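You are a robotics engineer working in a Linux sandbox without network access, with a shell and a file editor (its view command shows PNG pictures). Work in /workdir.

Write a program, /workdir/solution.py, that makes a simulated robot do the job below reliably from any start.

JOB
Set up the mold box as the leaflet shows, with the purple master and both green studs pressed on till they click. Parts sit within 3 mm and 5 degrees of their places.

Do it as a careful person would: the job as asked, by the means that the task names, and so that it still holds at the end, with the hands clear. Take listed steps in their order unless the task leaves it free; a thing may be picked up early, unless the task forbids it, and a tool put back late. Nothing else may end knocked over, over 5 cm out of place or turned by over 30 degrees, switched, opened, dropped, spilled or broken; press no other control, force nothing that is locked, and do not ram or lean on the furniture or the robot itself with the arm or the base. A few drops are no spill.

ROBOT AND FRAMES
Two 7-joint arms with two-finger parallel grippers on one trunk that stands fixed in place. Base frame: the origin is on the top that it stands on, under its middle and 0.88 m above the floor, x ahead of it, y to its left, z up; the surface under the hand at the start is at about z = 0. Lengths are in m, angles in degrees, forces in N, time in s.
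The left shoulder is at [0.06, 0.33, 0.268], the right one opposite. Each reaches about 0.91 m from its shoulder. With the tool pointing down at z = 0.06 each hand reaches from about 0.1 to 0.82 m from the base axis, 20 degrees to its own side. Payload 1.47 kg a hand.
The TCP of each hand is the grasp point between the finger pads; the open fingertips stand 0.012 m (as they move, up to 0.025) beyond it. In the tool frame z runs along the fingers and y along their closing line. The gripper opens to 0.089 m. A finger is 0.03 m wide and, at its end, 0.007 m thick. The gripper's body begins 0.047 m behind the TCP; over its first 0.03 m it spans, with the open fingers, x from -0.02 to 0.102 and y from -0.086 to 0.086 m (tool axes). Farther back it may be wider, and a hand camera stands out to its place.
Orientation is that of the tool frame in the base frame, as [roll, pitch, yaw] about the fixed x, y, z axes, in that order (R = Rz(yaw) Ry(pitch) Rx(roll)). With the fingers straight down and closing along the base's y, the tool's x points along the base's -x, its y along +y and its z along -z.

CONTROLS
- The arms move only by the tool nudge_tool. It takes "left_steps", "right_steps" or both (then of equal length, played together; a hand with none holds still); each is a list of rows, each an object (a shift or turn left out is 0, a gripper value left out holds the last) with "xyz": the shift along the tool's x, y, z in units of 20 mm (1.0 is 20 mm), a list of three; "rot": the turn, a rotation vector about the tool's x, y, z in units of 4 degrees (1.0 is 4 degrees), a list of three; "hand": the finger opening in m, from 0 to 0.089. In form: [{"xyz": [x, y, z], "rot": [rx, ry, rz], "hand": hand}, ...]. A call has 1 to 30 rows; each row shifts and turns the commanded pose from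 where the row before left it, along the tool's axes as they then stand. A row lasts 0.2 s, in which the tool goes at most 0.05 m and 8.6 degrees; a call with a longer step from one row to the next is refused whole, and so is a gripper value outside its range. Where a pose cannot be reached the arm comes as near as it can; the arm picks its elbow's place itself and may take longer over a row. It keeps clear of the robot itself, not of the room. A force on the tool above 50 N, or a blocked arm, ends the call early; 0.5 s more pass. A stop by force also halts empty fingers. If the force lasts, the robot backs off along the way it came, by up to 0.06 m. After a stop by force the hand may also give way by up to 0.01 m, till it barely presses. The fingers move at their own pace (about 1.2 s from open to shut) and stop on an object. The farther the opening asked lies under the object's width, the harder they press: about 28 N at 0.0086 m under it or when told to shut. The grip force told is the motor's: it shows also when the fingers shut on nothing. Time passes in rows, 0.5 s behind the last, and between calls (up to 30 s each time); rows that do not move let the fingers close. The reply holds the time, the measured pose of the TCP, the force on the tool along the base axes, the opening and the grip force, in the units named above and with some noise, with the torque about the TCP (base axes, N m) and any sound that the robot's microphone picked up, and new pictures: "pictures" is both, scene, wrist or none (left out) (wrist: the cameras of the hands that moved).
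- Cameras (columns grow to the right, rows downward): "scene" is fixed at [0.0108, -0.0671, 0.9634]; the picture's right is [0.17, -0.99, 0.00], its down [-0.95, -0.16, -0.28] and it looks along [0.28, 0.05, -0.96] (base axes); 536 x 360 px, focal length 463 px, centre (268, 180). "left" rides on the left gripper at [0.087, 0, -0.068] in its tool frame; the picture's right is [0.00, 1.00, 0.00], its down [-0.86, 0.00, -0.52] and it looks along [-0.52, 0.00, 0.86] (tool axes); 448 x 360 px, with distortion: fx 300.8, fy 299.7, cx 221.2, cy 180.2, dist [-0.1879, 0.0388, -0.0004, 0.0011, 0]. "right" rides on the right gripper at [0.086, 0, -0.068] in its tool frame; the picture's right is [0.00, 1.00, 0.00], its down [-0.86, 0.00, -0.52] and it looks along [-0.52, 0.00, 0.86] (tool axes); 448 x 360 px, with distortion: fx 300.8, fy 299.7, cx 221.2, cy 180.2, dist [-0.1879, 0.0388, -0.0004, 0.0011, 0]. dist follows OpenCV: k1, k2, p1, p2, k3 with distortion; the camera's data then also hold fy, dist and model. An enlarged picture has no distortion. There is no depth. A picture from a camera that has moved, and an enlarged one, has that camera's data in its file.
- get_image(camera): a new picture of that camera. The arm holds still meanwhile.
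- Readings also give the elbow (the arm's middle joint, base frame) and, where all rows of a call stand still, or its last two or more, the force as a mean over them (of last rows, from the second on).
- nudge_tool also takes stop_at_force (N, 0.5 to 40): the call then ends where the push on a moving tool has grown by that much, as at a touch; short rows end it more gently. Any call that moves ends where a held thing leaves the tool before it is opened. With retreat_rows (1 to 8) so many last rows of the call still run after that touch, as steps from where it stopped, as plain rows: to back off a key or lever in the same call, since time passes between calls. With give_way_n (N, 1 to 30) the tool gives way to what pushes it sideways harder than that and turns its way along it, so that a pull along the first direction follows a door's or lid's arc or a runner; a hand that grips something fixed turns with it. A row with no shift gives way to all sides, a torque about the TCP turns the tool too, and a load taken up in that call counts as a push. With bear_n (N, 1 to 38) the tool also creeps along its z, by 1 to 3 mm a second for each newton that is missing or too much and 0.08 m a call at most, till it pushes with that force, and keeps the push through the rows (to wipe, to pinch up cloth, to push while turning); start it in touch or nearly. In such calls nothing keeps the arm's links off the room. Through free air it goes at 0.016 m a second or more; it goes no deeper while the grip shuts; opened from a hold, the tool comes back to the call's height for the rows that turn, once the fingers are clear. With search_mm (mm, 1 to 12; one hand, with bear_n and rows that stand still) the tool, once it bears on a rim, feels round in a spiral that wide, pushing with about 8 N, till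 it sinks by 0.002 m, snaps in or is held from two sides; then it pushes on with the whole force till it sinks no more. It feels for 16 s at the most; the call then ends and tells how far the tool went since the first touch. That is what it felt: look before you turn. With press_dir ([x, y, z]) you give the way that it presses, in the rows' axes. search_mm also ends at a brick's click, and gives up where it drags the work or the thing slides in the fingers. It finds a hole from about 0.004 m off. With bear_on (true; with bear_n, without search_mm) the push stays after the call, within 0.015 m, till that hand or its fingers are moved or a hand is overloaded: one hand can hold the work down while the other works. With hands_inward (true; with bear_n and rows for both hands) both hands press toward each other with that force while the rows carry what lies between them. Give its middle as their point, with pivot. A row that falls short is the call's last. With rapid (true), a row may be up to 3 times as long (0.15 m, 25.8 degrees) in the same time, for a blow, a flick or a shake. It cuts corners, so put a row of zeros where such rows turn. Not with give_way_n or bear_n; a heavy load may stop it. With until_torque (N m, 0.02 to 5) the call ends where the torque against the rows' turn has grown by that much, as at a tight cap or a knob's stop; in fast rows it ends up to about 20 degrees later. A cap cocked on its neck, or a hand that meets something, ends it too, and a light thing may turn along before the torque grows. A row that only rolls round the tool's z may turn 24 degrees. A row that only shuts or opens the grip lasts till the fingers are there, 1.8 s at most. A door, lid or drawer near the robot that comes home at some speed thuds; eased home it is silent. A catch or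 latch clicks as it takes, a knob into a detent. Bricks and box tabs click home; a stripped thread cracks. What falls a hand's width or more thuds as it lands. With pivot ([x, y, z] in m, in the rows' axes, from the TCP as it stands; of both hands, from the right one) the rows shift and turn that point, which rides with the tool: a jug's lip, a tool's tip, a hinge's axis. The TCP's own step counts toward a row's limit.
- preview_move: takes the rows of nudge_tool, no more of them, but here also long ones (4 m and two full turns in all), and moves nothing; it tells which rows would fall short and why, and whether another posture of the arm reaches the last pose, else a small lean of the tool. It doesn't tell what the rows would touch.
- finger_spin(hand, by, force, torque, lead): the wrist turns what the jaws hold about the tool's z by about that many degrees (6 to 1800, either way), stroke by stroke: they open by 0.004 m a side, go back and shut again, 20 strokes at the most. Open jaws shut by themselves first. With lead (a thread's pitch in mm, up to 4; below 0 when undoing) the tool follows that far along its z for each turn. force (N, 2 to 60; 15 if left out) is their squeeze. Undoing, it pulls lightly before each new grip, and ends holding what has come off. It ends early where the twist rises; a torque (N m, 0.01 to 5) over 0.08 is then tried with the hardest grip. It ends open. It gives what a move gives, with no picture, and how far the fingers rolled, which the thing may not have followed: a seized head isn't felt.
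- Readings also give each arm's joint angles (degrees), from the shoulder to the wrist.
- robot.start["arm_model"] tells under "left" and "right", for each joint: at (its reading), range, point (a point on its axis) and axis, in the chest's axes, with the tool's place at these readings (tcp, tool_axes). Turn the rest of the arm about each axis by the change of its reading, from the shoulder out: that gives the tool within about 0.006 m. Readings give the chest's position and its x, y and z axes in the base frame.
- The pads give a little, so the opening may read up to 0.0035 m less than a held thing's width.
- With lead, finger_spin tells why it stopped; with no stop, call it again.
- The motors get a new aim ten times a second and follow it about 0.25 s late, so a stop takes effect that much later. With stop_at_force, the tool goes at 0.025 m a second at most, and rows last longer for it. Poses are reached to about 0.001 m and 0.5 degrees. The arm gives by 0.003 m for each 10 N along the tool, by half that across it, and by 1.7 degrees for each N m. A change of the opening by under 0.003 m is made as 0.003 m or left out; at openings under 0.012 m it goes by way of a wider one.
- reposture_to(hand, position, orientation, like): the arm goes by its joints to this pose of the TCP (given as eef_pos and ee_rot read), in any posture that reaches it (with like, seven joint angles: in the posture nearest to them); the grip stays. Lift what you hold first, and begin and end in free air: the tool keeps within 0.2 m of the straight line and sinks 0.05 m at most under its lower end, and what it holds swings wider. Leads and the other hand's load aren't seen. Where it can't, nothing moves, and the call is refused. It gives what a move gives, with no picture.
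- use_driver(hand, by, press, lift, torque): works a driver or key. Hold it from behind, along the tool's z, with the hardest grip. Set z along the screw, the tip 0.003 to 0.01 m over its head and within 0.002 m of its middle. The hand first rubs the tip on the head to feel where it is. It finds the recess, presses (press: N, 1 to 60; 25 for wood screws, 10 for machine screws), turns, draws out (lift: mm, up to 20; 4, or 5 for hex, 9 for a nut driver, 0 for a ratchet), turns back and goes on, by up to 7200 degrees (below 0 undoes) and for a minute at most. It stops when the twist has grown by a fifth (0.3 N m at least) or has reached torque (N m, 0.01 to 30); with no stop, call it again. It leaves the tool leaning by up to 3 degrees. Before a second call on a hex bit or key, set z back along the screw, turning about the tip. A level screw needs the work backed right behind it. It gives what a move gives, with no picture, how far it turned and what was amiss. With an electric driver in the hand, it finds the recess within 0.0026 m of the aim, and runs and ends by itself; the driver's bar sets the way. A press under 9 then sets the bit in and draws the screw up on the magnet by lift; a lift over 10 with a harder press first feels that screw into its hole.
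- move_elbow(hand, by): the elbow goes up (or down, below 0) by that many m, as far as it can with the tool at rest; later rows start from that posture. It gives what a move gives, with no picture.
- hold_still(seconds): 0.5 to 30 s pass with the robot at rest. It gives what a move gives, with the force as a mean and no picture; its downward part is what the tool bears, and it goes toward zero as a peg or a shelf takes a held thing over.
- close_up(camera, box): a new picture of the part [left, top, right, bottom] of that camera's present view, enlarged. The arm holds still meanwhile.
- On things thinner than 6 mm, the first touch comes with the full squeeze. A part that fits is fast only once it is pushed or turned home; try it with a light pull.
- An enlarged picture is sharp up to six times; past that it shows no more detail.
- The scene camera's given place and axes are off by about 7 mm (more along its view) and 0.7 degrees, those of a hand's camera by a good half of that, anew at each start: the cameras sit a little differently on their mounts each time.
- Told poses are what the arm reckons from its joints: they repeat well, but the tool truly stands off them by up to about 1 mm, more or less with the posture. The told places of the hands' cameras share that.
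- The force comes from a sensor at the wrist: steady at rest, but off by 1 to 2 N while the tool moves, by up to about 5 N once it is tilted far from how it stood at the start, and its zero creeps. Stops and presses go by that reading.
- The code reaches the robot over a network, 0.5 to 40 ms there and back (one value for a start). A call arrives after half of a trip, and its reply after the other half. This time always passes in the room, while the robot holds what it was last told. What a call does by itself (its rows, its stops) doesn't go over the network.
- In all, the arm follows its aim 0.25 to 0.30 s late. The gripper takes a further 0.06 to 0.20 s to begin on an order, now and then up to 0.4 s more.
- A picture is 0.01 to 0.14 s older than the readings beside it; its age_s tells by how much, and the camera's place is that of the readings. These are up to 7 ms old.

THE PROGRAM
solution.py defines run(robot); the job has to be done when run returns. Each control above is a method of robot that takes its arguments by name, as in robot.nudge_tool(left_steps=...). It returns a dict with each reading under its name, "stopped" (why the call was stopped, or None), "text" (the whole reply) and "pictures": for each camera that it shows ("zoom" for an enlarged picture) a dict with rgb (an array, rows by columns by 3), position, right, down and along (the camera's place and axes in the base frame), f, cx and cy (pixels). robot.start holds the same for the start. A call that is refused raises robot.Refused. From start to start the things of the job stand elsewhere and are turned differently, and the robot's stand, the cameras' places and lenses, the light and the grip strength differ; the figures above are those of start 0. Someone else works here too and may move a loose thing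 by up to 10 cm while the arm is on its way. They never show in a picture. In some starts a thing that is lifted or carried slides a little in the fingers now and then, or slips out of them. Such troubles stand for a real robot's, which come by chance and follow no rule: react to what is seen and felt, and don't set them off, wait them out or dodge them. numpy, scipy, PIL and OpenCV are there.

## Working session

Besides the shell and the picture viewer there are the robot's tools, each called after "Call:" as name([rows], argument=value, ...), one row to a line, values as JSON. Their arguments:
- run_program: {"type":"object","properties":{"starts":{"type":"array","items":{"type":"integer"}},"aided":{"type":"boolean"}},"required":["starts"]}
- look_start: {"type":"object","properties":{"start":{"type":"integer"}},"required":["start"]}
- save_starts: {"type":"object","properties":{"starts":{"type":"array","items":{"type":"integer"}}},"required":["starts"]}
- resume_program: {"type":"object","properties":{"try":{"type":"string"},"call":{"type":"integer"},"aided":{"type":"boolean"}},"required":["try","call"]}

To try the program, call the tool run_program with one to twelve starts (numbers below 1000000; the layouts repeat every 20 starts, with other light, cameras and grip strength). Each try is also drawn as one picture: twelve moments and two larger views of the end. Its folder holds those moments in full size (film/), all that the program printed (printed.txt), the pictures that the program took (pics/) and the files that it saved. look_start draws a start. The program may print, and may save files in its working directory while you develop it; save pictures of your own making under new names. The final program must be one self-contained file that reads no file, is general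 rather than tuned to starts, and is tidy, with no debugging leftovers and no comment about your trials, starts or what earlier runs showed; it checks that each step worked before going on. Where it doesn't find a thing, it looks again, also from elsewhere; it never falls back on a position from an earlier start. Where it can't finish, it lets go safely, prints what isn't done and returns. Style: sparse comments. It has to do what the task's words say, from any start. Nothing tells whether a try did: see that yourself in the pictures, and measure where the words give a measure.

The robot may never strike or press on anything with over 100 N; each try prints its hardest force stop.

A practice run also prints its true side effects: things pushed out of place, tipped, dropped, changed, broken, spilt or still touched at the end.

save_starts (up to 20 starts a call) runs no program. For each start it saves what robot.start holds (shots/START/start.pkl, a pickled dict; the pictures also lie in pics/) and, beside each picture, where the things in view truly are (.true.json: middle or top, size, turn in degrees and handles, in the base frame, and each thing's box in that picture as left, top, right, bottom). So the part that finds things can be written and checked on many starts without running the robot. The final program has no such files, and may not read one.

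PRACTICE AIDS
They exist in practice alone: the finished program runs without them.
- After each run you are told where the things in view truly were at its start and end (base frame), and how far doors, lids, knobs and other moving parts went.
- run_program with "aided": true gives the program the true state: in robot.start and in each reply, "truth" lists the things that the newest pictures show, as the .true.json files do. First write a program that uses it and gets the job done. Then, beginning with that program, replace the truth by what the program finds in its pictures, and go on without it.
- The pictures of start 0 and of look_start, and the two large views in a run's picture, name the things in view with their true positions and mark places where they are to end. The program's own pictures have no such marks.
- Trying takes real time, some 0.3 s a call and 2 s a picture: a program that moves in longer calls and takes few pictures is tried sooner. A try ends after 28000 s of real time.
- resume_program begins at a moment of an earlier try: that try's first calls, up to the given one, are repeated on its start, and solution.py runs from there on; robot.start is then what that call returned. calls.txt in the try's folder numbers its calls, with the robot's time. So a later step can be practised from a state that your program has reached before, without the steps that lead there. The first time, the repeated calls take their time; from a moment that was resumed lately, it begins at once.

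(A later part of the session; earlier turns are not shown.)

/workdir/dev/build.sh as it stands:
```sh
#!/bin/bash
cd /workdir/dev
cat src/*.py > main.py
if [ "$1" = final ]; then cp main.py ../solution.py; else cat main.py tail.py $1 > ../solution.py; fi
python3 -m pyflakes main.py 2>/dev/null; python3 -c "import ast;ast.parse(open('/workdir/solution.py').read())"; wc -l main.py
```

```bash
cd /workdir/dev; cat src/4_bench.py
```

```text
class Bench:
    """What is known of the work place, and the moves that look at it."""

    def __init__(self, robot):
        self.link = Link(robot)
        self.arms = left, right = Arm(self.link, 'left'), Arm(self.link, 'right')
        left.other, right.other = right, left
        self.arm = right
        self.board, self.base, self.base_seen, self.surveyed = None, None, False, False
        self.parts, self.cleats, self.views, self.doubts = [], [], [], []

    def resting(self):
        return [part for part in self.parts if all(part is not arm.held for arm in self.arms)]

    def loose(self, kind):
        return [part for part in self.resting() if part.kind == kind and part.seat is None]

    def seated(self, kind):
        return [part for part in self.parts if part.kind == kind and part.seat is not None]

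    def room(self):
        return STAND + ([block(pose(), (0.47, 1), (-2, 2), (0.42, 2))] if self.board is None else room_solids(self.board))

    def airspace(self):
        high = [part.solid() for part in self.resting() if part.astray]
        return self.room() + high + [block(pose(), (-2, 2), (-2, 2), (-1, CLUTTER_TOP))]

    def things(self, without=None):
        solids = [part.solid() for part in self.resting() if part is not without] + self.cleats
        if self.base is not None:
            solids.append(block(self.base, (-BASE_HALF, BASE_HALF), (-BASE_HALF, BASE_HALF), (-BASE_HEIGHT, 0)))
            solids += [solid(self.base @ pose((x, y, 0)), (0.004, 0.004, PIN_HEIGHT), 0.004) for x, y in ((0, 0), *STUD_PINS)]
        return solids

    def obstacles(self, without=None):
        board = [] if self.board is None else [solid(self.board, (*BOARD_HALF, BOARD_TOP))]
        return self.room() + self.things(without) + board + [block(pose(), (-2, 2), (-2, 2), (-1, 0))]

    def lift(self, arm):
        """Raises a hand, with what it holds, above everything on the board."""
        spheres = arm.tool_spheres()
        lowest = np.min(carry(arm.aim, spheres[:, :3])[:, 2] - spheres[:, 3])
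        if lowest < CLUTTER_TOP + 0.004:
            arm.rise(arm.aim[2, 3] + CLUTTER_TOP + 0.012 - lowest, 0.012)

    def park(self, arm):
        if np.abs(arm.joints - arm.REST).max() > 0.3:
            self.lift(arm)
            arm.travel(arm.REST, self.airspace())

    def reach(self, options, arms=None):
        """Takes the fittest arm to the start of the best of some (path, bonus) and tells which that is."""
        paths, bonus = [path for path, _ in options], np.array([extra for _, extra in options])
        choices = []
        arms = arms or [arm for arm in self.arms if arm.held] or self.arms
        for arm in arms if options else ():
            postures, merit = arm.postures(paths, self.obstacles(), arm.other.joints if arm.other.held else arm.REST)
            own_side = np.clip(paths[0][0][1, 3] / 0.1, -1, 1) * (1 if arm.side == 'left' else -1)
            merit = merit + bonus + 0.15 * own_side + 0.1 * (arm is self.arm)
            choices += [(merit[i], i, arm, postures[i]) for i in np.flatnonzero(np.isfinite(merit))]
        problem, failed = Unreachable('out of reach'), []
        for _, i, arm, q in sorted(choices, key=lambda choice: -choice[0]):
            T = paths[i][0]
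            if len(failed) > 7 or sum(other is arm and np.abs(T - F)[:, 2:].max() < 0.03 for other, F in failed) > 1:
                continue
            if self.board is not None and not arm.other.held:
                self.park(arm.other)
            self.lift(arm)
            self.arm = arm
            try:
                arm.travel(q, self.airspace(), T)
                arm.preview(paths[i][1:])
                return i
            except Unreachable as error:
                problem = error
                failed.append((arm, T))
        raise problem

    def overview(self, point, slant=0, headings=(180, 0, 90, -90), arms=None, distance=0.35):
        """A wide picture of a point, along a line that leans by about `slant` toward one of the headings."""
        offset = CAMERA + turn('y', -SIGHT_ANGLE) @ (0, 0, distance)
        self.reach([([tool_at(point, heading, SIGHT_ANGLE - slant - more, offset)], -0.1 * i - more / 30)
                    for i, heading in enumerate(headings) for more in (0, 10)], arms)
        return self.arm.look()

    def in_front(self, point):
        x, y = point[:2] - self.board[:2, 3]
        return x < 0.125 and -0.44 < y < 0.5

    def over_base(self, point, margin=0.002):
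        return self.surveyed and np.abs(carry(np.linalg.inv(self.base), point)[:2]).max() < BASE_HALF + margin

    def guess_wall(self, kind, view, outline, place):
        """Pose of a wall that stands on the board, else a rough one of a wall that has gone astray."""
        planes, (along, length) = view.tangents(outline, place, []), long_axis(view, outline, place[2])
        if self.over_base(place):
            if len(planes) < 20 or view.share_on(outline, [part for part in self.loose(kind) if part.upright], 1.2) > 0.7:
                return None
            return pose(view.on_plane(view.pixels(place), 0.06)[0], turn('xz', (90, along)))
        if len(planes) < 40 or not 0.1 < length < 0.2:
            return None
        T, misfit = fit_outline(kind, planes, lambda x: level(*(place + (*x[:2], 0)), along + x[2]), (0.02, 0.02, 20))
        return T if misfit < 1.0 else pose(place, turn('xz', (90, along)))

    def note_parts(self, whole):
        """Adds the loose parts that a wide picture shows and forgets those that are gone from their places."""
        for kind, half in HALF.items():
            found, view = [], whole.without(self.seated(kind) if kind in WALLS else [])
            for place, area, outline in view.blobs(kind, BOARD_TOP + half[2]):
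                if not self.in_front(place) or view.share_on(outline, self.seated(kind), 1.2) > 0.7:
                    continue
                if kind in WALLS:
                    found.append(self.guess_wall(kind, view, outline, place) if area > 4e-4 else None)
                elif 0.3 < area / (4 * half[0] * half[2]) < 3:
                    higher = view.on_plane(view.pixels(place), place[2] + BASE_HEIGHT)[0]
                    found.append(pose(higher if self.over_base(higher) else place))
            found = [Part(kind, T) for T in found if T is not None]
            for part in self.loose(kind) + ([] if kind in WALLS else self.seated(kind)):
                near = [new for new in found if np.linalg.norm(new.p[:2] - part.p[:2]) < (0.06 if part.astray and new.astray else 0.02)]
                if near:
                    new = min(near, key=lambda new: np.linalg.norm(new.p - part.p))
                    found.remove(new)
                    if part.astray and not new.astray:
                        part.T = new.T
                elif part.seat is None and view.lacks(part, self.things(part)):
                    self.parts.remove(part)
            for new in found:
                if (new.upright and not self.over_base(new.p)) or (self.surveyed and self.lacking(kind)):
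                    self.parts.append(new)

    def note_base(self, view, near=None):
        """Updates the base from a picture and gives the dots found, if any."""
        prior = self.base if near is None else near
        z = BOARD_TOP + BASE_HEIGHT if prior is None else prior[2, 3]
        windows = [(np.r_[view.eye[:2], z], 0.28)]
        if prior is not None:
            windows.insert(0, (prior[:3, 3], 0.085))
        for centre, half in windows:
            dots = [dot for dot in find_dots(view, centre, half) if dot[1][0] < self.board[0, 3] + 0.135]
            guess, matched = match_dots(dots, prior)
            if matched:
                self.place_base(fit_base([(view, matched)], guess)[0])
                return matched
        return None

    def place_base(self, T):
        for part in self.parts:
            if part.seat is not None:
                part.sit(T, part.seat, part.drift)
        self.base, self.base_seen = T, True

    def scan(self, x, y, *how):
        view = self.overview(carry(self.board, (x, y, BOARD_TOP)), *how)
        if not self.base_seen or self.surveyed:
            self.note_base(view)
        if self.arm.calibrated:
            self.note_parts(view)
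        return view

    def search(self, found, near):
        """Looks over the table, place by place, until `found` holds."""
        spots = [(0, 0), (0, 0.24), (0, -0.24), (0, 0.22, 22, (-90, -70, -110)), (0, -0.22, 22, (90, 70, 110)),
                 (-0.1, 0.12), (-0.1, -0.12), (0.04, 0.11, 20), (0.04, -0.11, 20), (-0.05, 0.34), (-0.05, -0.34),
                 (0, 0.3, 15, (90, 45, 135, 0)), (0, -0.3, 15, (-90, -45, -135, 0))]
        spots.sort(key=lambda spot: np.linalg.norm(carry(self.board, (*spot[:2], 0))[:2] - near[:2]))
        for spot in spots:
            if found():
                break
            with contextlib.suppress(Unreachable):
                self.scan(*spot)
        return bool(found())

    def trusted(self, part):
        return part.seat is not None or all(np.linalg.norm(part.p[:2] - place[:2]) > 0.025 for place in self.doubts)

    def lacking(self, kind):
        return sum(part.kind == kind and self.trusted(part) for part in self.parts) < COUNT[kind]

    def all_known(self):
        return not any(map(self.lacking, COUNT))

    def find_board(self):
        self.views = []
        for x, y in ((0.27, -0.06), (0.22, -0.15), (0.3, -0.12)):
            self.views.append(self.overview((x, y, 0), arms=self.arms[1:], distance=0.46))
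            self.board = fit_board(self.views)
            if self.board is not None:
                break
        else:
            raise GiveUp('the board was not found')
        self.note_base(self.views[-1])
        self.views += [self.scan(0, -0.24), self.scan(0, 0.24)]
        self.board = fit_board(self.views, self.board)

    def find_parts(self):
        self.board = fit_board(self.views, self.board)
        for view in self.views[-2:]:
            self.note_parts(view)
        for side in (-1, 1):
            self.scan(0, 0.22 * side, 22, [heading * side for heading in (-90, -70, -110)])
        self.search(self.all_known, self.board[:3, 3])
        self.cleats = [solid(at_height(part.T, 0.01), (0.031, 0.0095, 0.01)) for part in self.parts
                       if part.kind in WALLS and part.upright]
        self.surveyed = True

    def need_base(self):
        if not self.search(lambda: self.base_seen, (self.arm.pose if self.base is None else self.base)[:3, 3]):
            raise GiveUp('the base was not found')

    def measure_base(self):
        """Measures the base from where the hand stands and tells whether it is still about where it was."""
        before = self.base
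        self.base_seen = bool(self.note_base(self.arm.look()))
        return self.base_seen and np.linalg.norm(self.base[:3, 3] - before[:3, 3]) < 0.012 and np.abs(self.base - before).max() < 0.15

    def calibrate(self, arm):
        """Finds how the camera truly sits on the hand, from the base's dots seen from all sides."""
        self.need_base()
        sightings = []
        for side, z, aside in ((180, 0.125, -0.035), (90, 0.125, 0.035), (0, 0.125, -0.035), (-90, 0.125, 0.035),
                               (0, 0.23, 0), (180, 0.23, 0)):
            before = self.base
            try:
                self.reach([([tool_at((*before[:2, 3], z), side + d, 0, (0, aside, 0))], -abs(d) / 60)
                            for d in (0, -20, 20, -40, 40)], [arm])
            except Unreachable:
                continue
            view = arm.look()
            matched = self.note_base(view)
            if matched and len(matched) > 1:
                sightings.append((view, matched))
        if len(sightings) < 4:
            self.base_seen = False
            raise Setback('too few views of the base')
        base, mount, misfit = fit_base(sightings, at_height(self.base, BOARD_TOP + BASE_HEIGHT), arm.mount)
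        if misfit > 0.002:
            raise Setback('the base moved while it was measured')
        arm.mount, arm.calibrated = mount, True
        self.place_base(base)

    def outline(self, part, rough=False):
        """An enlarged picture of a part from where the hand stands, the part's tangent planes and its rough place."""
        x, y, z = HALF[part.kind]
        alike = [other for other in self.resting() if other.kind == part.kind and other is not part]
        view = self.arm.look(part.p, max(x, z) + (0.045 if rough else 0.018)).without(alike)
        blobs = view.blobs(part.kind, part.p[2], 5)
        place, _, outline = min((blob for blob in blobs if blob[1] > y * z), key=lambda blob: np.linalg.norm(blob[0] - part.p),
                                default=(None, None, None))
        if place is None or np.linalg.norm(place - part.p) > (0.06 if rough or part.kind in WALLS else 0.012 + 0.5 * x):
            return view, [], place
        if part.kind in WALLS:
            # Other things and the sheen cut a wall's patch into pieces.
            outline = np.vstack([outline] + [piece for spot, area, piece in blobs
                                             if area > 2e-5 and view.share_on(piece, [part], 1) > 0.9
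                                             or rough and area > 2e-4 and np.linalg.norm(spot - part.p) < 0.07 and self.in_front(spot)])
            if rough:
                place = view.on_plane(cv2.minAreaRect(outline)[0], part.p[2])[0]
        return view, view.tangents(outline, place, self.things(part)), place

    def lose(self, part):
        self.parts.remove(part)
        if part.astray:
            self.doubts.append(part.p)
        self.note_parts(self.arm.look())
        raise Setback(f'the {NAMES[part.kind]} is not where it was')

    def inspect(self, part):
        """Measures the full pose of a part from two sides."""
        planes, views, places, wall = [], [], [], part.kind in WALLS
        rough = part.astray or (not wall and self.over_base(part.p, 0.02))
        radius, near = HALF[part.kind][0], 0.16 if wall else max(0.085, 0.128 - part.p[2])
        rim = part.p + np.array([(radius * math.cos(a), radius * math.sin(a), 0) for a in np.arange(0, 6, 0.78)])
        ways = [(h, 0, near, 0) for h in range(0, 360, 15)]
        ways += [(h, *way) for h in range(0, 360, 30) for way in ((-20, near, -0.5), (-35, near + 0.03, -1), (0, near + 0.08, -1))]
        for _ in range(2):
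            options = []
            for heading, tilt, back, bonus in ways:
                T = tool_at(part.p, heading, tilt, (0, 0, back))
                eye = carry(T, CAMERA)
                if not views or angle_between(eye - part.p, views[0].eye - part.p) > 27:
                    variety = self.arm.random.random() * bool(self.doubts)
                    options.append(([T], bonus + variety + 2 * np.mean(sight_gap(eye, rim, self.things(part)) > 0.002)))
            self.reach(options, [self.arm] if views else None)
            view, seen, place = self.outline(part, rough)
            if len(seen) < 15:
                self.lose(part)
            part.T = pose(place, part.T[:3, :3])
            planes.append(seen)
            views.append(view)
            places.append(place)
        planes, flip = np.vstack(planes), turn('x', 180)
        if rough:
            part.T = pose(crossing_point([view.eye for view in views], places), part.T[:3, :3])
        if wall:
            starts = [turn('xz', (roll, azimuth(part.T[:3, 0]) + d)) for roll in (0, -45, 45, 90) for d in (0, -25, 25)]
        else:
            starts = [np.eye(3), flip] + [turn('yz', (90, a)) for a in range(0, 360, 45)]
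        part.T, misfit = fit_free(part.kind, planes, part.p, starts)
        # Where both ends show nearly the same outline, the hole or the slots tell them apart.
        if (tilt_of(part.T) > 40 if wall else abs(tilt_of(part.T) - 90) > 50) and sum(view.shows_inverted(part) for view in views) > 0:
            part.T, misfit = fit_free(part.kind, planes, part.p, [part.T[:3, :3] @ flip])
        if misfit > 1.5:
            self.parts.remove(part)
            self.doubts.append(part.p)
            raise Setback(f'that was no {NAMES[part.kind]}')
        part.T = settled(part)

    def refine(self, part, lengthwise=0.01):
        """Measures a part from where the hand stands and gives the misfit to resting as it did."""
        start, planes = part.T, self.outline(part)[1]
        if len(planes) < 15:
            return np.inf
        frame = turn('z', azimuth(start[:3, 0]))
        turning = 5 if tilt_of(start) > 45 or part.kind in WALLS else 1e-3
        T, misfit = fit_outline(part.kind, planes, lambda x: pose(start[:3, 3] + frame[:, :2] @ x[:2], turn('z', x[2]) @ start[:3, :3]),
                                (lengthwise, 0.01, turning))
        if np.linalg.norm(T[:3, 3] - start[:3, 3]) > 0.015:
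            return np.inf
        part.T = T
        return misfit

    def face_wall(self, part):
        """Takes a camera to the side of a standing wall, where both of its ends show alike."""
        along = azimuth(part.T[:3, 0])
        self.reach([([tool_at((*part.p[:2], 0.165), along + side + d, tilt)], -abs(d) / 40 - abs(tilt) / 30)
                    for side in (90, -90) for d in (0, -25, 25) for tilt in (0, -15, 12)])

    def sits(self, part):
        """Measures a wall against its seat from where the hand stands."""
        misfit = self.refine(part)
        miss = np.linalg.inv(self.base @ part.seat) @ part.T
        along, across, _ = miss[:3, 3]
        part.sit(self.base, part.seat, along if part.kind == 'blue' else 0)
        return misfit < 1.2 and abs(along) < 0.004 and abs(across) < 0.003 and abs(azimuth(miss[:3, 0])) < 3

    def box_is_sound(self):
        """Checks the walls last put in, from a corner or two; one that is amiss counts as loose again."""
        suspects = self.seated('orange') or self.seated('blue')
        for corner in (45, 135):
            if suspects:
                heading = azimuth(self.base[:3, 0]) + corner
                self.note_base(self.overview(self.base[:3, 3] + (0, 0, 0.02), 20, (heading, heading + 180), distance=0.26))
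                suspects = [part for part in suspects if not self.sits(part)]
        for part in suspects:
            print(f'One {NAMES[part.kind]} does not sit right.')
            part.seat = None
        return not suspects
```

```bash
cd /workdir/dev; cat src/5_job.py; cat tail.py brief.sh endcheck.py
```

```text
class Job(Bench):
    """Handles the parts."""

    def finger_room(self, part, T, width, solids, least):
        """The merit and the opening of a grasp at T, if the hand has at least so much room there."""
        if all(np.abs(T[:3, :3] - R).max() > 0.1 for R in part.failed_grasps):
            lowest = min(carry(T, (x, y, tip_reach(width)))[2] for x in (-0.015, 0.015) for y in (-width / 2, width / 2))
            near = [s for s in solids if s[0][2, 3] + np.abs(s[0][2, :3]) @ s[1] > lowest - 0.001]
            for spare, needed in ((0.018, 0.004), (0.011, 0.003), (0.006, least)):
                opening = min(0.089, width + spare)
                gap = sphere_gap(near, np.vstack([BODY_SPHERES, finger_spheres(opening)]), T)
                if gap > needed:
                    return min(gap, 0.006) / 0.006 + 30 * spare, opening
        return -np.inf, None

    def grasps(self, part, ways, least=0.002):
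        """The best clear grasp for each direction, as (merit, tool pose, width, opening).

        A way is (heading, tilt, where along the tool's x the part is to sit, bonus)."""
        corners, bottom, solids, best = carry(part.T, OUTLINES[part.kind]), part.bottom, self.obstacles(part), {}
        tips = [TIP_HEIGHT[part.kind]]
        if part.kind == 'stud' and not least:
            tips += [0.0055, BOARD_TOP + 0.0012]
        for (heading, tilt, offset, bonus), tip in itertools.product(ways, tips):
            width = np.ptp(corners @ turn('z', heading)[:, 1])
            T = tool_at(part.p, heading, tilt, (offset, 0, tip_reach(width)))
            corner = min(carry(T, (x, 0, tip_reach(width)))[2] for x in (-0.015, 0.015))
            higher = bottom + max(tip - part.p[2], 0.002 - corner)
            if part.kind == 'stud':
                bonus -= 250 * max(0, higher + 0.004) if higher < 0.0035 else np.inf
            T = moved(T, (0, 0, higher))
            merit, opening = self.finger_room(part, T, width, solids, least)
            merit += bonus - abs(tilt) / 15
            if merit > best.get((heading, tilt), [-np.inf])[0]:
                best[heading, tilt] = merit, T, width, opening
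        return list(best.values())

    def stray_grasps(self, part):
        """Clear grasps on a wall in any pose, by its faces or by its long edges."""
        solids, found = self.obstacles(part), []
        for axis, sign, pitch, along in itertools.product((1, 2), (1, -1), (0, -15, 15, -30, 30), (0.05, 0.04, 0.022, 0)):
            y, width = sign * part.T[:3, axis], 2 * HALF[part.kind][axis]
            if abs(y[2]) > 0.75:
                continue
            down = (y[2] * y - (0, 0, 1)) / math.sqrt(1 - y[2] ** 2)
            R = np.c_[np.cross(y, down), y, down] @ turn('y', pitch)
            point = part.p + along * part.T[:3, 0] * np.sign(part.T[:3, 0] @ R[:, 0])
            for rank, deep in enumerate((-0.003, -0.012) if axis == 1 else (0.008, 0.004, 0.001)):
                T = pose(point - R[:, 2] * (tip_reach(width) - deep), R)
                merit, opening = self.finger_room(part, T, width, solids, 0)
                if opening:
                    merit += 15 * min(along, 0.08 - along) * (1 if axis == 2 else -1) + (axis == 1 and part.T[2, 2] > 0)
                    found.append((merit - 0.25 * rank - angle_between(R[:, 2], (0, 0, -1)) / 30, T, width, opening))
                    break
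        return found

    def pick(self, part, grasps):
        name, wall = NAMES[part.kind], part.kind in WALLS
        hover = max(0.125, part.bottom + (0.15 if wall else 0.07))

        def path(T):
            back = T @ pose((0, 0, -0.04)) if wall else moved(T, (0, 0, 0.04))
            return [at_height(back, max(hover, back[2, 3] + 0.02)), back, T]

        part.tries += 1
        _, T, width, opening = grasps[self.reach([(path(T), merit) for merit, T, _, _ in grasps])]
        arm, before = self.arm, part.T
        arm.grip(opening)
        # Seen end on, a wall hardly shows its place along its length.
        if self.refine(part, 1e-5 if wall else 0.01) > (5.5 if wall else 1.2):
            self.lose(part)
        above, back, T = path(T if wall and not part.upright else part.T @ np.linalg.inv(before) @ T)
        arm.go(moved(above, (0, 0, -0.01)))
        part.failed_grasps.append(T[:3, :3])
        if arm.slide(back, 0.005, stop=5) or (arm.slide(T, 0.005, stop=5) and arm.pose[2, 3] > T[2, 3] + 0.002):
            raise Setback(f'the fingers met something at the {name}')
        arm.grip(0)
        if not 2 * min(HALF[part.kind]) - 0.003 < arm.opening < width + (0.008 if part.astray else 0.0035):
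            arm.grip(opening)
            raise Setback(f'the fingers missed the {name}')
        part.failed_grasps, part.tries = [], 0
        arm.held, arm.in_hand = part, between_pads(part.kind, np.linalg.inv(arm.pose) @ part.T, arm.opening)
        if wall and 3 < tilt_of(part.T) < 45:
            # Drawn out along its slots, it leaves behind a wall that it crosses.
            arm.slide(moved(arm.aim, 0.03 * part.T[:3, 2]), 0.003)
        self.lift(arm)

    def let_go(self, spare):
        arm = self.arm
        arm.held.T = arm.pose @ arm.in_hand
        arm.held = None
        arm.grip(min(0.089, arm.opening + spare))

    def above(self, T):
        """The tool pose straight over T from which the hand and its load clear everything on the board."""
        spheres = self.arm.tool_spheres()
        lowest = np.min(carry(T, spheres[:, :3])[:, 2] - spheres[:, 3])
        return moved(T, (0, 0, max(0.02, CLUTTER_TOP + 0.012 - lowest)))

    def set_down(self, places, tilts, roll=0):
        """Puts the held part down at the best of some (point, heading, bonus), with the tool tilted."""
        arm, options = self.arm, []
        part = arm.held
        for (point, heading, bonus), (tilt, extra) in itertools.product(places, tilts):
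            T = tool_at(point, heading, tilt, arm.in_hand[:3, 3]) @ pose(R=turn('x', roll))
            T = moved(T, (0, 0, point[2] - Part(part.kind, T @ arm.in_hand).bottom))
            options.append(([self.above(T), T], bonus + extra))
        T = options[self.reach(options, [arm])][0][1]
        if not arm.slide(moved(T, (0, 0, 0.012)), 0.005, stop=5) and not arm.slide(moved(T, (0, 0, -0.03)), 0.001, stop=2.5):
            raise Setback(f'nothing bore the {NAMES[part.kind]}')
        self.let_go(0.016)
        part.T = settled(Part(part.kind, T @ arm.in_hand))
        self.lift(arm)

    def free_spots(self, part, count=4):
        """The clearest places on the board, each with its merit; a wall is to lie across the board."""
        grid = np.array([(x, y, BOARD_TOP) for x in np.arange(-0.06, 0.041, 0.02) for y in np.arange(-0.16, 0.161, 0.01)])
        length = np.outer(np.linspace(-1, 1, 5), (0.045 * (part.kind in WALLS), 0, 0))
        gap = distance(self.things(part) + self.room(), carry(self.board, grid[:, None] + length) + (0, 0, 0.01)).min(1)
        gap = np.minimum(gap, BOARD_HALF[0] - np.abs(grid[:, 0]) - length.max() / 2)
        spots = carry(self.board, grid)
        merit = np.minimum(gap, 0.055) / 0.02 - 2 * np.linalg.norm(spots - part.p, axis=1)
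        best = []
        for i in np.argsort(-merit):
            if len(best) < count and all(np.linalg.norm(spots[i] - spot) > 0.03 for spot, _ in best):
                best.append((spots[i], merit[i]))
        return best

    def put_aside(self):
        """Puts the held part on a clear place: a wall level, the master or a stud with its top toward the robot."""
        arm = self.arm
        spots = self.free_spots(arm.held)
        if arm.held.kind in WALLS:
            pitch = wrap(math.degrees(math.atan2(arm.in_hand[2, 0], arm.in_hand[0, 0])), 180)
            # Held by its faces and not right way up, it is laid flat.
            topple = arm.opening < BY_FACES and arm.in_hand[2, 2] > -0.7
            self.set_down([(spot, heading, merit) for spot, merit in spots for heading in (0, 180)],
                          [(pitch, 0), (0, -9)] if abs(pitch) < 46 else [(0, 0)], 20 * topple)
        else:
            heading = 180 + azimuth(arm.in_hand[:3, 2])
            self.set_down([(spot, heading + d, merit - abs(d) / 200) for spot, merit in spots
                           for d in (0, -45, 45, -90, 90, 180)], [(0, 0)])

    def relocate(self, part):
        """Moves a part to a clear place, by any grasp that there is room for; a wall is stood up there."""
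        if part.kind in WALLS:
            self.pick(part, self.stray_grasps(part))
            if self.arm.opening > BY_FACES:
                self.hand_over()
        else:
            toward = azimuth(part.T[:3, 2])
            self.pick(part, self.grasps(part, [
                (toward + d, tilt, offset, 0.4 * (d % 180 == 0) + 0.4 * (d % 90 == 0) - 40 * abs(offset))
                for d in range(0, 360, 15) for tilt in (0, -16, 16, -30, 30) for offset in (0, -0.005, 0.005, -0.01, 0.01)], 0))
        self.put_aside()

    def turn_up(self, part):
        """Turns a stud or the master toward upright."""
        tilt, toward = tilt_of(part.T), azimuth(part.T[:3, 2])
        self.pick(part, self.grasps(part, [(toward + d, 0, offset, 60 * offset) for offset in (-0.005, -0.008)
                                           for d in (range(0, 360, 15) if tilt > 170 else [0])]))
        if part.kind == 'stud' and abs(tilt - 90) < 20:
            # The seated master is the one support that leaves room for a nearly level hand.
            top = self.base[:3, 3] + (0, 0, 2 * HALF['master'][2])
            self.set_down([(top + turn('z', h) @ (0.003, 0, 0), h, 0) for h in range(0, 360, 20)], [(75, 0), (68, -0.5)])
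            part.T = pose(top + (0, 0, HALF['stud'][2]))
        else:
            self.set_down([(spot, h, merit) for spot, merit in self.free_spots(part) for h in range(0, 360, 45)],
                          [(65, 0), (56, -0.3)])

    def hand_over(self):
        """Passes a wall that is held by its long edges to the other hand, which takes it by its faces."""
        giver, taker, part = self.arm, self.arm.other, self.arm.held
        holding = np.linalg.inv(giver.in_hand)
        away = -np.sign(giver.in_hand[0, 0])
        along = carry(holding, (0, 0, tip_reach(giver.opening)))[0] + 0.051 * away
        grasp = tool_at((along, 0, 0.005), 90 - 90 * away, -12, (0, 0, tip_reach(0.006)))
        meetings = [pose((x, 0, 0.22), turn('xz', (roll, yaw)))
                    for x in (0.25, 0.31) for roll in (-35, 35, -55, 55) for yaw in range(0, 360, 30)]
        postures, merit = giver.postures([[T @ holding] for T in meetings], self.airspace(), taker.REST)
        paths = [[T @ grasp @ pose((0, 0, -0.06)), T @ grasp] for T in meetings]
        fit = np.flatnonzero(np.isfinite(merit))
        merit[fit] += [taker.postures([paths[i]], self.airspace(), postures[i])[1][0] for i in fit]
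        best = merit.argmax()
        if not np.isfinite(merit[best]):
            raise Setback('there is no room for the hands to meet')
        giver.travel(postures[best], self.airspace(), meetings[best] @ holding)
        self.reach([(paths[best], 0)], [taker])
        taker.grip(0.028)
        taker.go(giver.pose @ giver.in_hand @ grasp, 0.005, stop=5)
        taker.grip(0)
        if abs(taker.opening - 2 * HALF[part.kind][1]) > 0.003:
            taker.grip(0.028)
            taker.slide(paths[best][0])
            raise Setback('the hands did not meet')
        giver.held, taker.held, taker.in_hand = None, part, np.linalg.inv(grasp)
        giver.grip(0.075)
        giver.slide(giver.aim @ pose((0, 0, -0.06)))

    def hover_over_base(self, targets, bonus=lambda choice: 0):
        """Takes the hand over the best of the paths `targets()`, measures the base from there and gives that path."""
        for _ in range(4):
            self.need_base()
            paths = targets()
            hovers = [self.above(path[0]) if self.arm.held else at_height(path[0], 0.125) for path in paths]
            choice = self.reach([([hover, *path], bonus(i)) for i, (hover, path) in enumerate(zip(hovers, paths))])
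            if self.measure_base():
                path = targets()[choice]
                self.arm.go(at_height(path[0], self.arm.aim[2, 3] - 0.004), 0.005, stop=4)
                return path
        raise Setback('the base does not stay in its place')

    def centre_base(self):
        """Draws an overhanging base onto the board, so that it cannot tip under a push."""
        self.need_base()
        local = carry(np.linalg.inv(self.board), self.base[:3, 3])[:2]
        need = np.clip(local, 0.049 - BOARD_HALF, BOARD_HALF - 0.049) - local
        if np.linalg.norm(need) < 0.009:
            return
        shift = self.board[:3, :2] @ need
        goal = solid(moved(self.base, shift), (BASE_HALF, BASE_HALF, BASE_HEIGHT))
        for part in self.loose('master') + self.loose('stud'):
            if sphere_gap([goal], part.spheres(part.T)) < 0.015:
                self.inspect(part)
                with contextlib.suppress(Unreachable):
                    self.relocate(part)
        if self.arm.held:
            raise Setback('there is no room to put things aside')
        width, tip = (0.038, 0.014) if self.seated('master') else (0.008, 0.002)

        def paths():
            grasps = [tool_at(self.base[:3, 3] + (0, 0, tip + tip_reach(width)), azimuth(shift) + d)
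                      for d in (90, -90, 60, -60, 120, -120)]
            return [[T, moved(T, shift)] for T in grasps]

        start, end = self.hover_over_base(paths, lambda choice: 0.3 * (choice < 2))
        arm = self.arm
        arm.grip(width + 0.012)
        arm.go(start, 0.005, stop=5)
        arm.grip(0)
        if abs(arm.opening - width) < 0.003:
            arm.slide(end, 0.003, stop=15)
            self.place_base(moved(self.base, arm.pose[:3, 3] - start[:3, 3]))
        arm.grip(width + 0.012)
        arm.rise(0.125)
        if not self.measure_base() or np.linalg.norm(self.base[:2, 3] - end[:2, 3]) > 0.01:
            raise Setback('the base did not come along')

    def next_loose(self, kind):
        def sure():
            return [part for part in self.loose(kind) if self.trusted(part)]

        if not self.search(sure, self.arm.pose[:3, 3]) and not self.loose(kind):
            raise GiveUp(f'no loose {NAMES[kind]} was found')
        return min(sure() or self.loose(kind), key=lambda part: (part.astray, part.tries // 2, np.linalg.norm(part.p - self.base[:3, 3])))

    def take(self, kind, ways):
        """Takes a loose part in one of the `ways(part)`, after standing it up or moving it clear if need be."""
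        for _ in range(7):
            part = self.next_loose(kind)
            standing_wall = kind in WALLS and part.upright
            if standing_wall:
                self.face_wall(part)
            if not standing_wall or self.refine(part) > 1.2:
                self.inspect(part)
            if part.astray:
                raise Setback(f'the {NAMES[kind]} does not stand on the board')
< truncated lines 268-326 >
...cks < needed:
            raise Setback(f'the {NAMES[part.kind]} did not click')

    def feel_down(self, T, z):
        """Lowers the held wall at about T until the hand is under z, feeling sideways where it sticks."""
        arm = self.arm
        for step in FEELING:
            goal = moved(T, turn('z', azimuth(T[:3, 0]))[:, :2] @ step)
            arm.slide(at_height(goal, arm.aim[2, 3]), 0.005, stop=8)
            arm.slide(at_height(goal, z - 0.008), 0.002, stop=7)
            if arm.pose[2, 3] < z:
                return True
        return False

    def lower_wall(self, T, seat):
        """Lowers the held wall into its seat, for which the tool's pose is about T."""
        arm, crossing = self.arm, self.arm.held.kind == 'orange'
        depth = 2 * HALF['blue'][2] if crossing else GROOVE_DEPTH
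        # A touch beside its place gives the height to reach, however deep the wall hangs in the fingers.
        beside = moved(T, self.base[:3, :3] @ (0.25 * seat[:3, 3] * (1, 1, 0) + 0.01 * crossing * seat[:3, 0]))
        arm.go(at_height(beside, arm.aim[2, 3]), 0.005, stop=4)
        if not (arm.slide(moved(beside, (0, 0, depth + 0.012)), 0.005, stop=4)
                or arm.slide(moved(beside, (0, 0, depth - 0.007)), 0.003, stop=3)) or arm.pose[2, 3] > T[2, 3] + depth + 0.02:
            return False
        floor = arm.pose[2, 3] - depth
        arm.rise(arm.pose[2, 3] + 0.003)
        if crossing:
            # Aimed at the slots where they are, it then draws the blue walls into line.
            first, second = sorted(self.seated('blue'), key=lambda part: part.seat[0, 3])
            slots = self.base @ seat @ level(0, (first.drift + second.drift) / 2, 0, math.degrees((second.drift - first.drift) / 0.08))
            if not self.feel_down(slots @ np.linalg.inv(self.base @ seat) @ T, floor + 0.02):
                return False
            first.drift = second.drift = 0.0
        return self.feel_down(T, floor + 0.003)

    def fit_wall(self, kind, seat):
        self.take(kind, lambda part: [(azimuth(part.T[:3, 0]) + flip, tilt, 0, 0) for flip in (0, 180) for tilt in (0, -18, 18)])
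        arm, part = self.arm, self.arm.held
        T, = self.hover_over_base(lambda: [[self.base @ seat @ level(0, 0, 0, flip) @ np.linalg.inv(arm.in_hand)] for flip in (0, 180)])
        if not self.lower_wall(T, seat):
            raise Setback(f'the {NAMES[kind]} did not go into its groove')
        self.let_go(0.01)
        part.sit(self.base, seat)

    def missing(self):
        return [(kind, seat) for kind, seat in PLAN if not any(part.seat is seat for part in self.parts)]

    def advance(self):
        """Does the next thing. Tells whether there was nothing left to do."""
        kind, seat = (self.missing() + [(None, None)])[0]
        # A stray wall that could not be taken waits, while it is not in the way and another one stands ready.
        ready = any(not part.astray for part in self.loose(kind))
        strays = [part for part in self.resting() if part.astray and (not ready or not part.tries or self.over_base(part.p, 0.03))]
        if kind in ('master', 'stud'):
            self.centre_base()
            self.fit_on_pin(kind, seat)
        elif kind and strays:
            topmost = max(strays, key=lambda part: part.p[2])
            self.inspect(topmost)
            if topmost.astray:
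                self.relocate(topmost)
        elif self.box_is_sound():
            if kind is None:
                return True
            self.fit_wall(kind, seat)
        return False

    def empty_fingers(self, arm, part):
        """After a slip: lets out, low over a clear place, what may have lodged between the fingers."""
        arm.grip(0)
        if arm.opening > 0.0008:
            poses = [tool_at(spot + (0, 0, 0.004), heading, 0, (0, 0, tip_reach(0.02)))
                     for spot, _ in self.free_spots(part) for heading in range(0, 360, 90)]
            arm.slide(poses[self.reach([([at_height(T, 0.15), T], 0) for T in poses], [arm])], 0.005, stop=4)
            arm.grip(0.025)
        arm.grip(0.05)

    def recover(self, setback):
        where = self.arm.pose[:3, 3]
        if isinstance(setback, Slipped):
            self.parts.remove(setback.part)
            self.empty_fingers(setback.arm, setback.part)
        self.lift(self.arm)
        for arm in self.arms:
            if arm.held:
                self.arm = arm
                self.put_aside()
        if self.surveyed:
            self.search(self.all_known, where)

    def attempt(self, step, *arguments):
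        setback = None
        for _ in range(8):
            try:
                if setback:
                    self.recover(setback)
                return step(*arguments)
            except Setback as trouble:
                print('Setback:', trouble)
                setback = trouble
        raise GiveUp('too many setbacks')

    def work(self):
        self.attempt(self.find_board)
        for arm in self.arms:
            self.attempt(self.calibrate, arm)
        self.attempt(self.find_parts)
        if not any(self.attempt(self.advance) for _ in range(24)):
            raise GiveUp('the parts do not stay in their places')

    def withdraw(self):
        for arm in self.arms:
            if arm.held:
                self.arm = arm
                with contextlib.suppress(Setback):
                    self.put_aside()
            with contextlib.suppress(Setback):
                self.park(arm)


def run(robot):
    job = Job(robot)
    try:
        job.work()
        print('The mold box is set up.')
    except GiveUp as reason:
        print(f"Not done, as {reason}. Not in place: {', '.join(NAMES[kind] for kind, _ in job.missing())}.")
    finally:
        job.withdraw()


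# ======== development tail ========
import pickle, time, traceback, sys
_print = print
LOG, MOVES = open('log.txt', 'w'), open('moves.txt', 'w')
def print(*a, **k):
    _print(*a, file=LOG, flush=True)
    if str(a[0]).startswith(('Not done', 'The mold', 'END', 'Traceback', 'SHOW')): _print(*a)
np.set_printoptions(precision=4, suppress=True, linewidth=200)
DEV = dict(views=[], truth={}, calls=0, t0=time.process_time(), job=None, tag='')
TN = {'master': 'paperweight master', 'stud': 'locating stud', 'blue': 'blue wall', 'orange': 'orange wall', 'base': 'grooved base'}
def _near(kind, p):
    c = [t for t in DEV['truth'].get('now', []) if t['name'] == TN[kind]]
    if not c: return 'no truth'
    t = min(c, key=lambda t: np.linalg.norm(np.array(t['centre'])[:2] - p[:2]))
    e = (p - t['centre']) * 1000
    if kind == 'base': e[2] -= 5
    return 'err %s true %s yaw %d tilt %d' % (e.round(1), t['centre'], t['yaw'], t['tilt'])
_call = Link.call
def call(self, name, **kw):
    DEV['calls'] += 1
    try:
        r = _call(self, name, **kw)
    except Setback as e:
        h = kw.get('hand', 'right')
        print('      #%d REFUSED' % DEV['calls'], str(e)[:200], {k: np.round(v, 3).tolist() if isinstance(v, list) and k != h + '_steps' and 'steps' not in k else v for k, v in kw.items() if 'steps' not in k}, 'from', self.readings[h + '_joint angles'], self.readings[h + '_eef_pos'])
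        raise
    if 'truth' in r and r.get('pictures'): DEV['truth']['now'] = r['truth']
    ex = [l[:170] for l in r['text'].split('\n') if l and not l.startswith(('left', 'right', 'chest', 'clock', 'truth', 'picture', 'scene', 'zoom', 'head pan', 'stops so far'))]
    ex = [l for l in ex if 'changed by as much' not in l]
    if ex and name not in ('get_image', 'close_up') and 'every row' not in ex[0]: print('      #%d' % DEV['calls'], name, ex)
    h = kw.get('hand') or ('left' if 'left_steps' in kw else 'right')
    if 'left_eef_pos' in r: _print(DEV['calls'], name, h, r[h + '_eef_pos'], r[h + '_ee_rot'], r[h + '_joint angles'], r[h + '_force'], r[h + '_grip_width'], np.round(kw['like']).tolist() if 'like' in kw else (len(kw.get(h + '_steps', [])), kw.get('stop_at_force')), r['stopped'] and r['stopped'][:60], file=MOVES, flush=True)
    if r.get('pictures'): DEV['pic'] = list(r['pictures'].values())[0]
    return r
Link.call = call
_vinit = View.__init__
def vinit(self, picture, arm):
    _vinit(self, picture, arm)
    p = dict(picture); p['png'] = cv2.imencode('.png', p.pop('rgb'))[1].tobytes()
    j = DEV['job']
    DEV['views'].append(dict(pic=p, call=DEV['calls'], side=arm.side, tool=arm.pose, opening=arm.opening, mount=arm.mount, gains=arm.gains, truth=DEV['truth'].get('now'),
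        held=arm.held.kind if arm.held else None, in_hand=arm.in_hand, tag=[f.name for f in traceback.extract_stack()[-7:-2]], base=j.base, board=j.board, parts=[(q.kind, q.T, q.seat) for q in j.parts]))
View.__init__ = vinit
def _wrap(cls, name, after=None, before=None):
    f = getattr(cls, name)
    def g(self, *a, **k):
        if before: before(self, *a, **k)
        r = f(self, *a, **k)
        if after: after(self, r, *a, **k)
        return r
    g.__name__ = name
    setattr(cls, name, g)
def _pp(part): return '%s %s tilt %.0f az %.0f | %s' % (part.kind, part.p, tilt_of(part.T), azimuth(part.T[:3, 0 if part.kind in WALLS else 2]), _near(part.kind, part.p))
_fo = fit_outline
def fit_outline(*a):
    r = _fo(*a); DEV['misfit'] = r[1]; DEV['n'] = len(a[1]); return r
_fr = fit_free
def fit_free(*a):
    r = _fr(*a); DEV['misfit'] = r[1]; return r
_fb = fit_base
def fit_base(*a):
    r = _fb(*a); DEV['bfit'] = (r[2], [len(m) for _, m in a[0]]); return r
_wrap(Bench, 'find_parts', lambda s, r: print('survey board', s.board[:2, 3], round(azimuth(s.board[:3, 0]), 1), 'base', None if s.base is None else s.base[:3, 3], [(p.kind, _near(p.kind, p.p)[4:22]) for p in s.parts]))
_wrap(Bench, 'calibrate', lambda s, r, arm: print('calibrated', arm.side, (arm.mount[:3, 3] * 1000).round(1), Rotation.from_matrix(arm.mount[:3, :3]).as_rotvec(degrees=True).round(2), '%.2f' % (DEV['bfit'][0] * 1000), DEV['bfit'][1], _near('base', s.base[:3, 3])))
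_wrap(Bench, 'measure_base', lambda s, r: print('  base', r, s.base[:3, 3], round(azimuth(s.base[:3, 0]), 1), '%.2f' % (DEV['bfit'][0] * 1000), DEV['bfit'][1], _near('base', s.base[:3, 3])))
def _held(s, r):
    a = s.arm
    if a.held:
        c = [t for t in DEV['truth'].get('now', []) if t['name'] == TN[a.held.kind]]
        E = a.pose @ a.in_hand
        if c:
            t = min(c, key=lambda t: np.linalg.norm(np.array(t['centre']) - E[:3, 3]))
            print('  HELD', a.held.kind, 'true-exp(tool)', (a.pose[:3, :3].T @ (t['centre'] - E[:3, 3]) * 1000).round(1), 'tilt', t['tilt'], 'exp %.0f' % tilt_of(E), 'w', a.opening, 'gf', a.reading('gripper_force'))
        else: print('  HELD', a.held.kind, 'not in view', a.opening)
_wrap(Bench, 'measure_base', _held)
_hs = View.hole_shade
def hs(self, part):
    r = _hs(self, part); print('    shade %.2f' % r); return r
View.hole_shade = hs
_wrap(Bench, 'inspect', lambda s, r, p: print('  inspect %.2f' % DEV['misfit'], s.arm.side, _pp(p)))
_wrap(Bench, 'refine', lambda s, r, p, *a: print('  refine %.2f n%d' % (r, DEV['n']), _pp(p)))
_wrap(Job, 'pick', lambda s, r, p, *a, **k: print('  picked #%d' % DEV['calls'], s.arm.side, 'head %.0f' % azimuth(s.arm.pose[:3, 0]), 'w', s.arm.opening, 'in_hand', s.arm.in_hand[:3, 3], 'q', np.degrees(s.arm.joints).round()))
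_wrap(Job, 'let_go', None, lambda s, *a, **k: print('  let go #%d' % DEV['calls'], s.arm.pose[:3, 3], 'part', (s.arm.pose @ s.arm.in_hand)[:3, 3], 'head %.0f' % azimuth(s.arm.pose[:3, 0]), 'q', np.degrees(s.arm.joints).round()))
_wrap(Bench, 'sits', lambda s, r, p: print('  seated', r, 'drift %.1f' % (p.drift * 1000), DEV['bfit'][1], _pp(p)))
_wrap(Job, 'attempt', None, lambda s, step, *a: print('STEP #%d' % DEV['calls'], step.__name__, [k for k, _ in s.missing()[:1]], 't=%.0f cpu=%.0f' % (s.link.readings['clock'], time.process_time() - DEV['t0'])))
def _state(s):
    DEV.setdefault('states', {})[DEV['calls']] = pickle.dumps(dict(board=s.board, base=s.base, cleats=s.cleats, clicks=s.link.clicks, arm=s.arm.side, doubts=s.doubts,
        arms=[(a.mount, a.gains, a.aim) for a in s.arms], parts=[(p.kind, p.T, next((i for i, (_, t) in enumerate(PLAN) if t is p.seat), None), p.drift) for p in s.parts]))
    pickle.dump(DEV['states'], open('states.pkl', 'wb'))
_wrap(Job, 'advance', None, _state)
_wrap(Job, 'hand_over', lambda s, r: print('  handed over #%d' % DEV['calls'], s.arm.side, s.arm.opening))
def restore(robot, name, call):
    first = pickle.load(open('/workdir/runs/%s/start.pkl' % name, 'rb'))
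    robot.start = {**first, **robot.start, 'pictures': first['pictures']}
    d = pickle.loads(pickle.load(open('/workdir/runs/%s/states.pkl' % name, 'rb'))[call])
    j = Job(robot); j.board, j.base, j.cleats, j.link.clicks, j.doubts, j.base_seen = d['board'], d['base'], d['cleats'], d['clicks'], d['doubts'], True; j.surveyed = True
    for a, (m, g, aim) in zip(j.arms, d['arms']):
        a.mount, a.gains, a.aim, a.calibrated = m, g, aim, True
        if a.side == d['arm']: j.arm = a
    for k, T, i, drift in d['parts']:
        p = Part(k, T); p.seat, p.drift = None if i is None else PLAN[i][1], drift; j.parts.append(p)
    DEV['calls'] = call
    return j
def _sl(s, r, T, step=0.03, stop=None):
    if r: print('      #%d touch' % DEV['calls'], stop, 'at', ((s.pose[:3, 3] - T[:3, 3]) * 1000).round(1))
_wrap(Arm, 'slide', _sl)
_jinit = Bench.__init__
def jinit(self, robot):
    DEV['job'] = self; _jinit(self, robot)
Bench.__init__ = jinit
_run = run
def run(robot):
    try:
        if 'arm_model' in robot.start: pickle.dump({k: robot.start[k] for k in robot.start if k != 'truth'}, open('start.pkl', 'wb'))
        _run(robot)
    except Exception:
        print(traceback.format_exc()[-900:].join(['Traceback ', '']))
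    print('END calls', DEV['calls'], 'views', len(DEV['views']), 'cpu %.0f' % (time.process_time() - DEV['t0']))
    pickle.dump(DEV['views'], open('views.pkl', 'wb'))
#!/bin/bash
for d in /workdir/runs/$1*; do echo "== $(basename $d)"; grep -E "Setback|seated False|not sit|Not done|Traceback|handed|SHOW|stopped in|touch 8" $d/log.txt | grep -v "stopped in row.*force" | cut -c1-${2:-150}; echo "   refused $(grep -c REFUSED $d/log.txt) picks $(grep -c picked $d/log.txt) wall-touches $(grep -c 'touch 7' $d/log.txt)"; done
import sys,glob,pickle,numpy as np,os
for d in sorted(glob.glob('/workdir/runs/%s*'%sys.argv[1])):
    f=d+'/views.pkl'
    if not os.path.exists(f): continue
    tr=pickle.load(open(f,'rb'))[-1]['truth']
    b=[t for t in tr if t['name']=='grooved base'][0]; a=np.radians(b['yaw']); R=np.array([[np.cos(a),np.sin(a)],[-np.sin(a),np.cos(a)]])
    out=[]
    for t in tr:
        if t['name'] in('blue wall','orange wall','locating stud','paperweight master'):
            p=R@(np.array(t['centre'][:2])-b['centre'][:2])*1000
            w={'b':(0,40,48),'o':(40,0,48),'l':(25,25,36),'p':(0,0,41)}[t['name'][0]]
            out.append('%s%.1f/%d'%(t['name'][0],np.linalg.norm(np.r_[np.abs(p),t['centre'][2]*1000]-w),t['tilt']))
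    print(os.path.basename(d),' '.join(out))
```

```bash
cd /workdir/dev; sed -n 262,332p src/5_job.py; cat x_drop.py; ls ../runs | tail -20
```

```text
            if standing_wall:
                self.face_wall(part)
            if not standing_wall or self.refine(part) > 1.2:
                self.inspect(part)
            if part.astray:
                raise Setback(f'the {NAMES[kind]} does not stand on the board')
            try:
                if part.upright:
                    return self.pick(part, self.grasps(part, ways(part)))
                if tilt_of(part.T) > 45:
                    self.turn_up(part)
                    continue
            except Unreachable:
                if self.arm.held:
                    raise
            self.relocate(part)
        raise Setback(f'the {NAMES[kind]} could not be stood up')

    def fit_on_pin(self, kind, seat):
        def outward():
            return azimuth(self.base[:3, :3] @ seat[:3, 3])

        def ways(_):
            if kind == 'master':
                return [(h, 0, 0, 0) for h in range(0, 360, 15)]
            return [(h, 0, offset, -abs(wrap(h - outward() - flip)) / 300)
                    for h in range(0, 360, 15) for offset, flip in ((-0.003, 0), (0.003, 180))]

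        def paths():
            # A stud is held toward the master, so that the fingers pass beside it.
            headings = range(0, 360, 30) if kind == 'master' else [outward() + 180 * (arm.in_hand[0, 3] > 0)]
            return [[tool_at((self.base @ seat)[:3, 3], heading, 0, arm.in_hand[:3, 3])] for heading in headings]

        self.take(kind, ways)
        arm, part = self.arm, self.arm.held
        T, = self.hover_over_base(paths)
        borne = arm.slide(moved(T, (0, 0, PIN_HEIGHT + 0.005)), 0.005, stop=5)
        borne = borne or arm.slide(moved(T, (0, 0, -0.004)), 0.0015, stop=5)
        for push in (lambda: arm.slide(moved(T, (0, 0, -0.004)), 0.0015, stop=9), arm.feel_for_hole, arm.feel_for_hole):
            if borne and 0.0035 < arm.pose[2, 3] - T[2, 3] < 0.018:
                push()
        if not borne or arm.pose[2, 3] > T[2, 3] + 0.0035:
            raise Setback(f'the {NAMES[kind]} did not go onto its pin')
        self.let_go(0.009)
        self.press_home(part)
        part.sit(self.base, seat)

    def press_home(self, part):
        """Presses on the top of a part on its pin with shut fingers, until it has clicked."""
        arm = self.arm
        needed = 1 + len(self.seated('master') + self.seated('stud'))
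        if self.link.clicks < needed:
            top = (*part.p[:2], self.base[2, 3] + 2 * HALF[part.kind][2])
            T = tool_at(top, azimuth(arm.aim[:3, 0]), 0, (np.sign(arm.in_hand[0, 3]) * 0.004, 0, tip_reach(0)))
            arm.go(moved(T, (0, 0, 0.014)), 0.01)
            arm.grip(0)
            if not arm.slide(moved(T, (0, 0, -0.004)), 0.002, stop=4) or arm.pose[2, 3] > T[2, 3] + 0.005:
                raise Setback(f'the {NAMES[part.kind]} is not on its pin')
        for force, preload in ((20, 0), (38, 0), (38, 0.004), (38, 0.007)):
            if self.link.clicks < needed:
                if preload:
                    arm.slide(moved(arm.aim, (0, 0, -preload)), 0.002)
                arm.slide(moved(arm.aim, (0, 0, -0.03)), 0.001, stop=force)
        self.lift(arm)
        if self.link.clicks < needed:
            raise Setback(f'the {NAMES[part.kind]} did not click')

    def feel_down(self, T, z):
        """Lowers the held wall at about T until the hand is under z, feeling sideways where it sticks."""
        arm = self.arm
        for step in FEELING:

DROP = dict(rng=None, left=None)
def _drop(arm):
    kind = arm.held.kind; DROP['left'][kind] -= 1
    print('SHOW drop', kind, (arm.pose @ arm.in_hand)[:3, 3].round(3), '#%d' % DEV['calls'])
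    arm.link.call('nudge_tool', **{arm.side + '_steps': [{'hand': min(0.089, arm.opening + 0.012)}, {}, {}]})
    arm.grip(0)
    part, arm.held = arm.held, None
    raise Slipped(arm, part)
_travel = Arm.travel
def travel(self, goal, solids, T=None):
    if DROP['rng'] is None:
        DROP['rng'] = np.random.default_rng(int(abs(self.link.robot.start['pictures']['scene']['position'][0]) * 1e6) + SEED)
        DROP['left'] = dict(DROPS)
    rng = DROP['rng']
    if self.held and DROP['left'][self.held.kind] > 0 and not self.other.held and 'hover_over_base' in [f.name for f in traceback.extract_stack()] and rng.random() < 0.6:
        f = rng.choice([rng.uniform(0.1, 0.9), rng.uniform(0.1, 0.9), 1.0])
        q = self.joints + f * (goal - self.joints)
        P = self.chain.forward(q[None])[2]; P[0, 2, 3] = max(P[0, 2, 3], min(self.aim[2, 3], T[2, 3]))
        _travel(self, self.chain.solve(q[None], P, 8)[0][0], solids)
        _drop(self)
    return _travel(self, goal, solids, T)
Arm.travel = travel
SEED, DROPS = 0, dict(master=1, stud=2, blue=0, orange=0)
023_start37
024_start40
024_start41
024_start53
024_start55
025_start20
026_start20
027_start20
028_start20
029_start42
029_start43
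029_start44
029_start47
029_start49
029_start50
030_start42
030_start43
030_start44
030_start47
030_start50
```

```bash
cd /workdir/dev; ./build.sh
```

```text
1661 main.py
```

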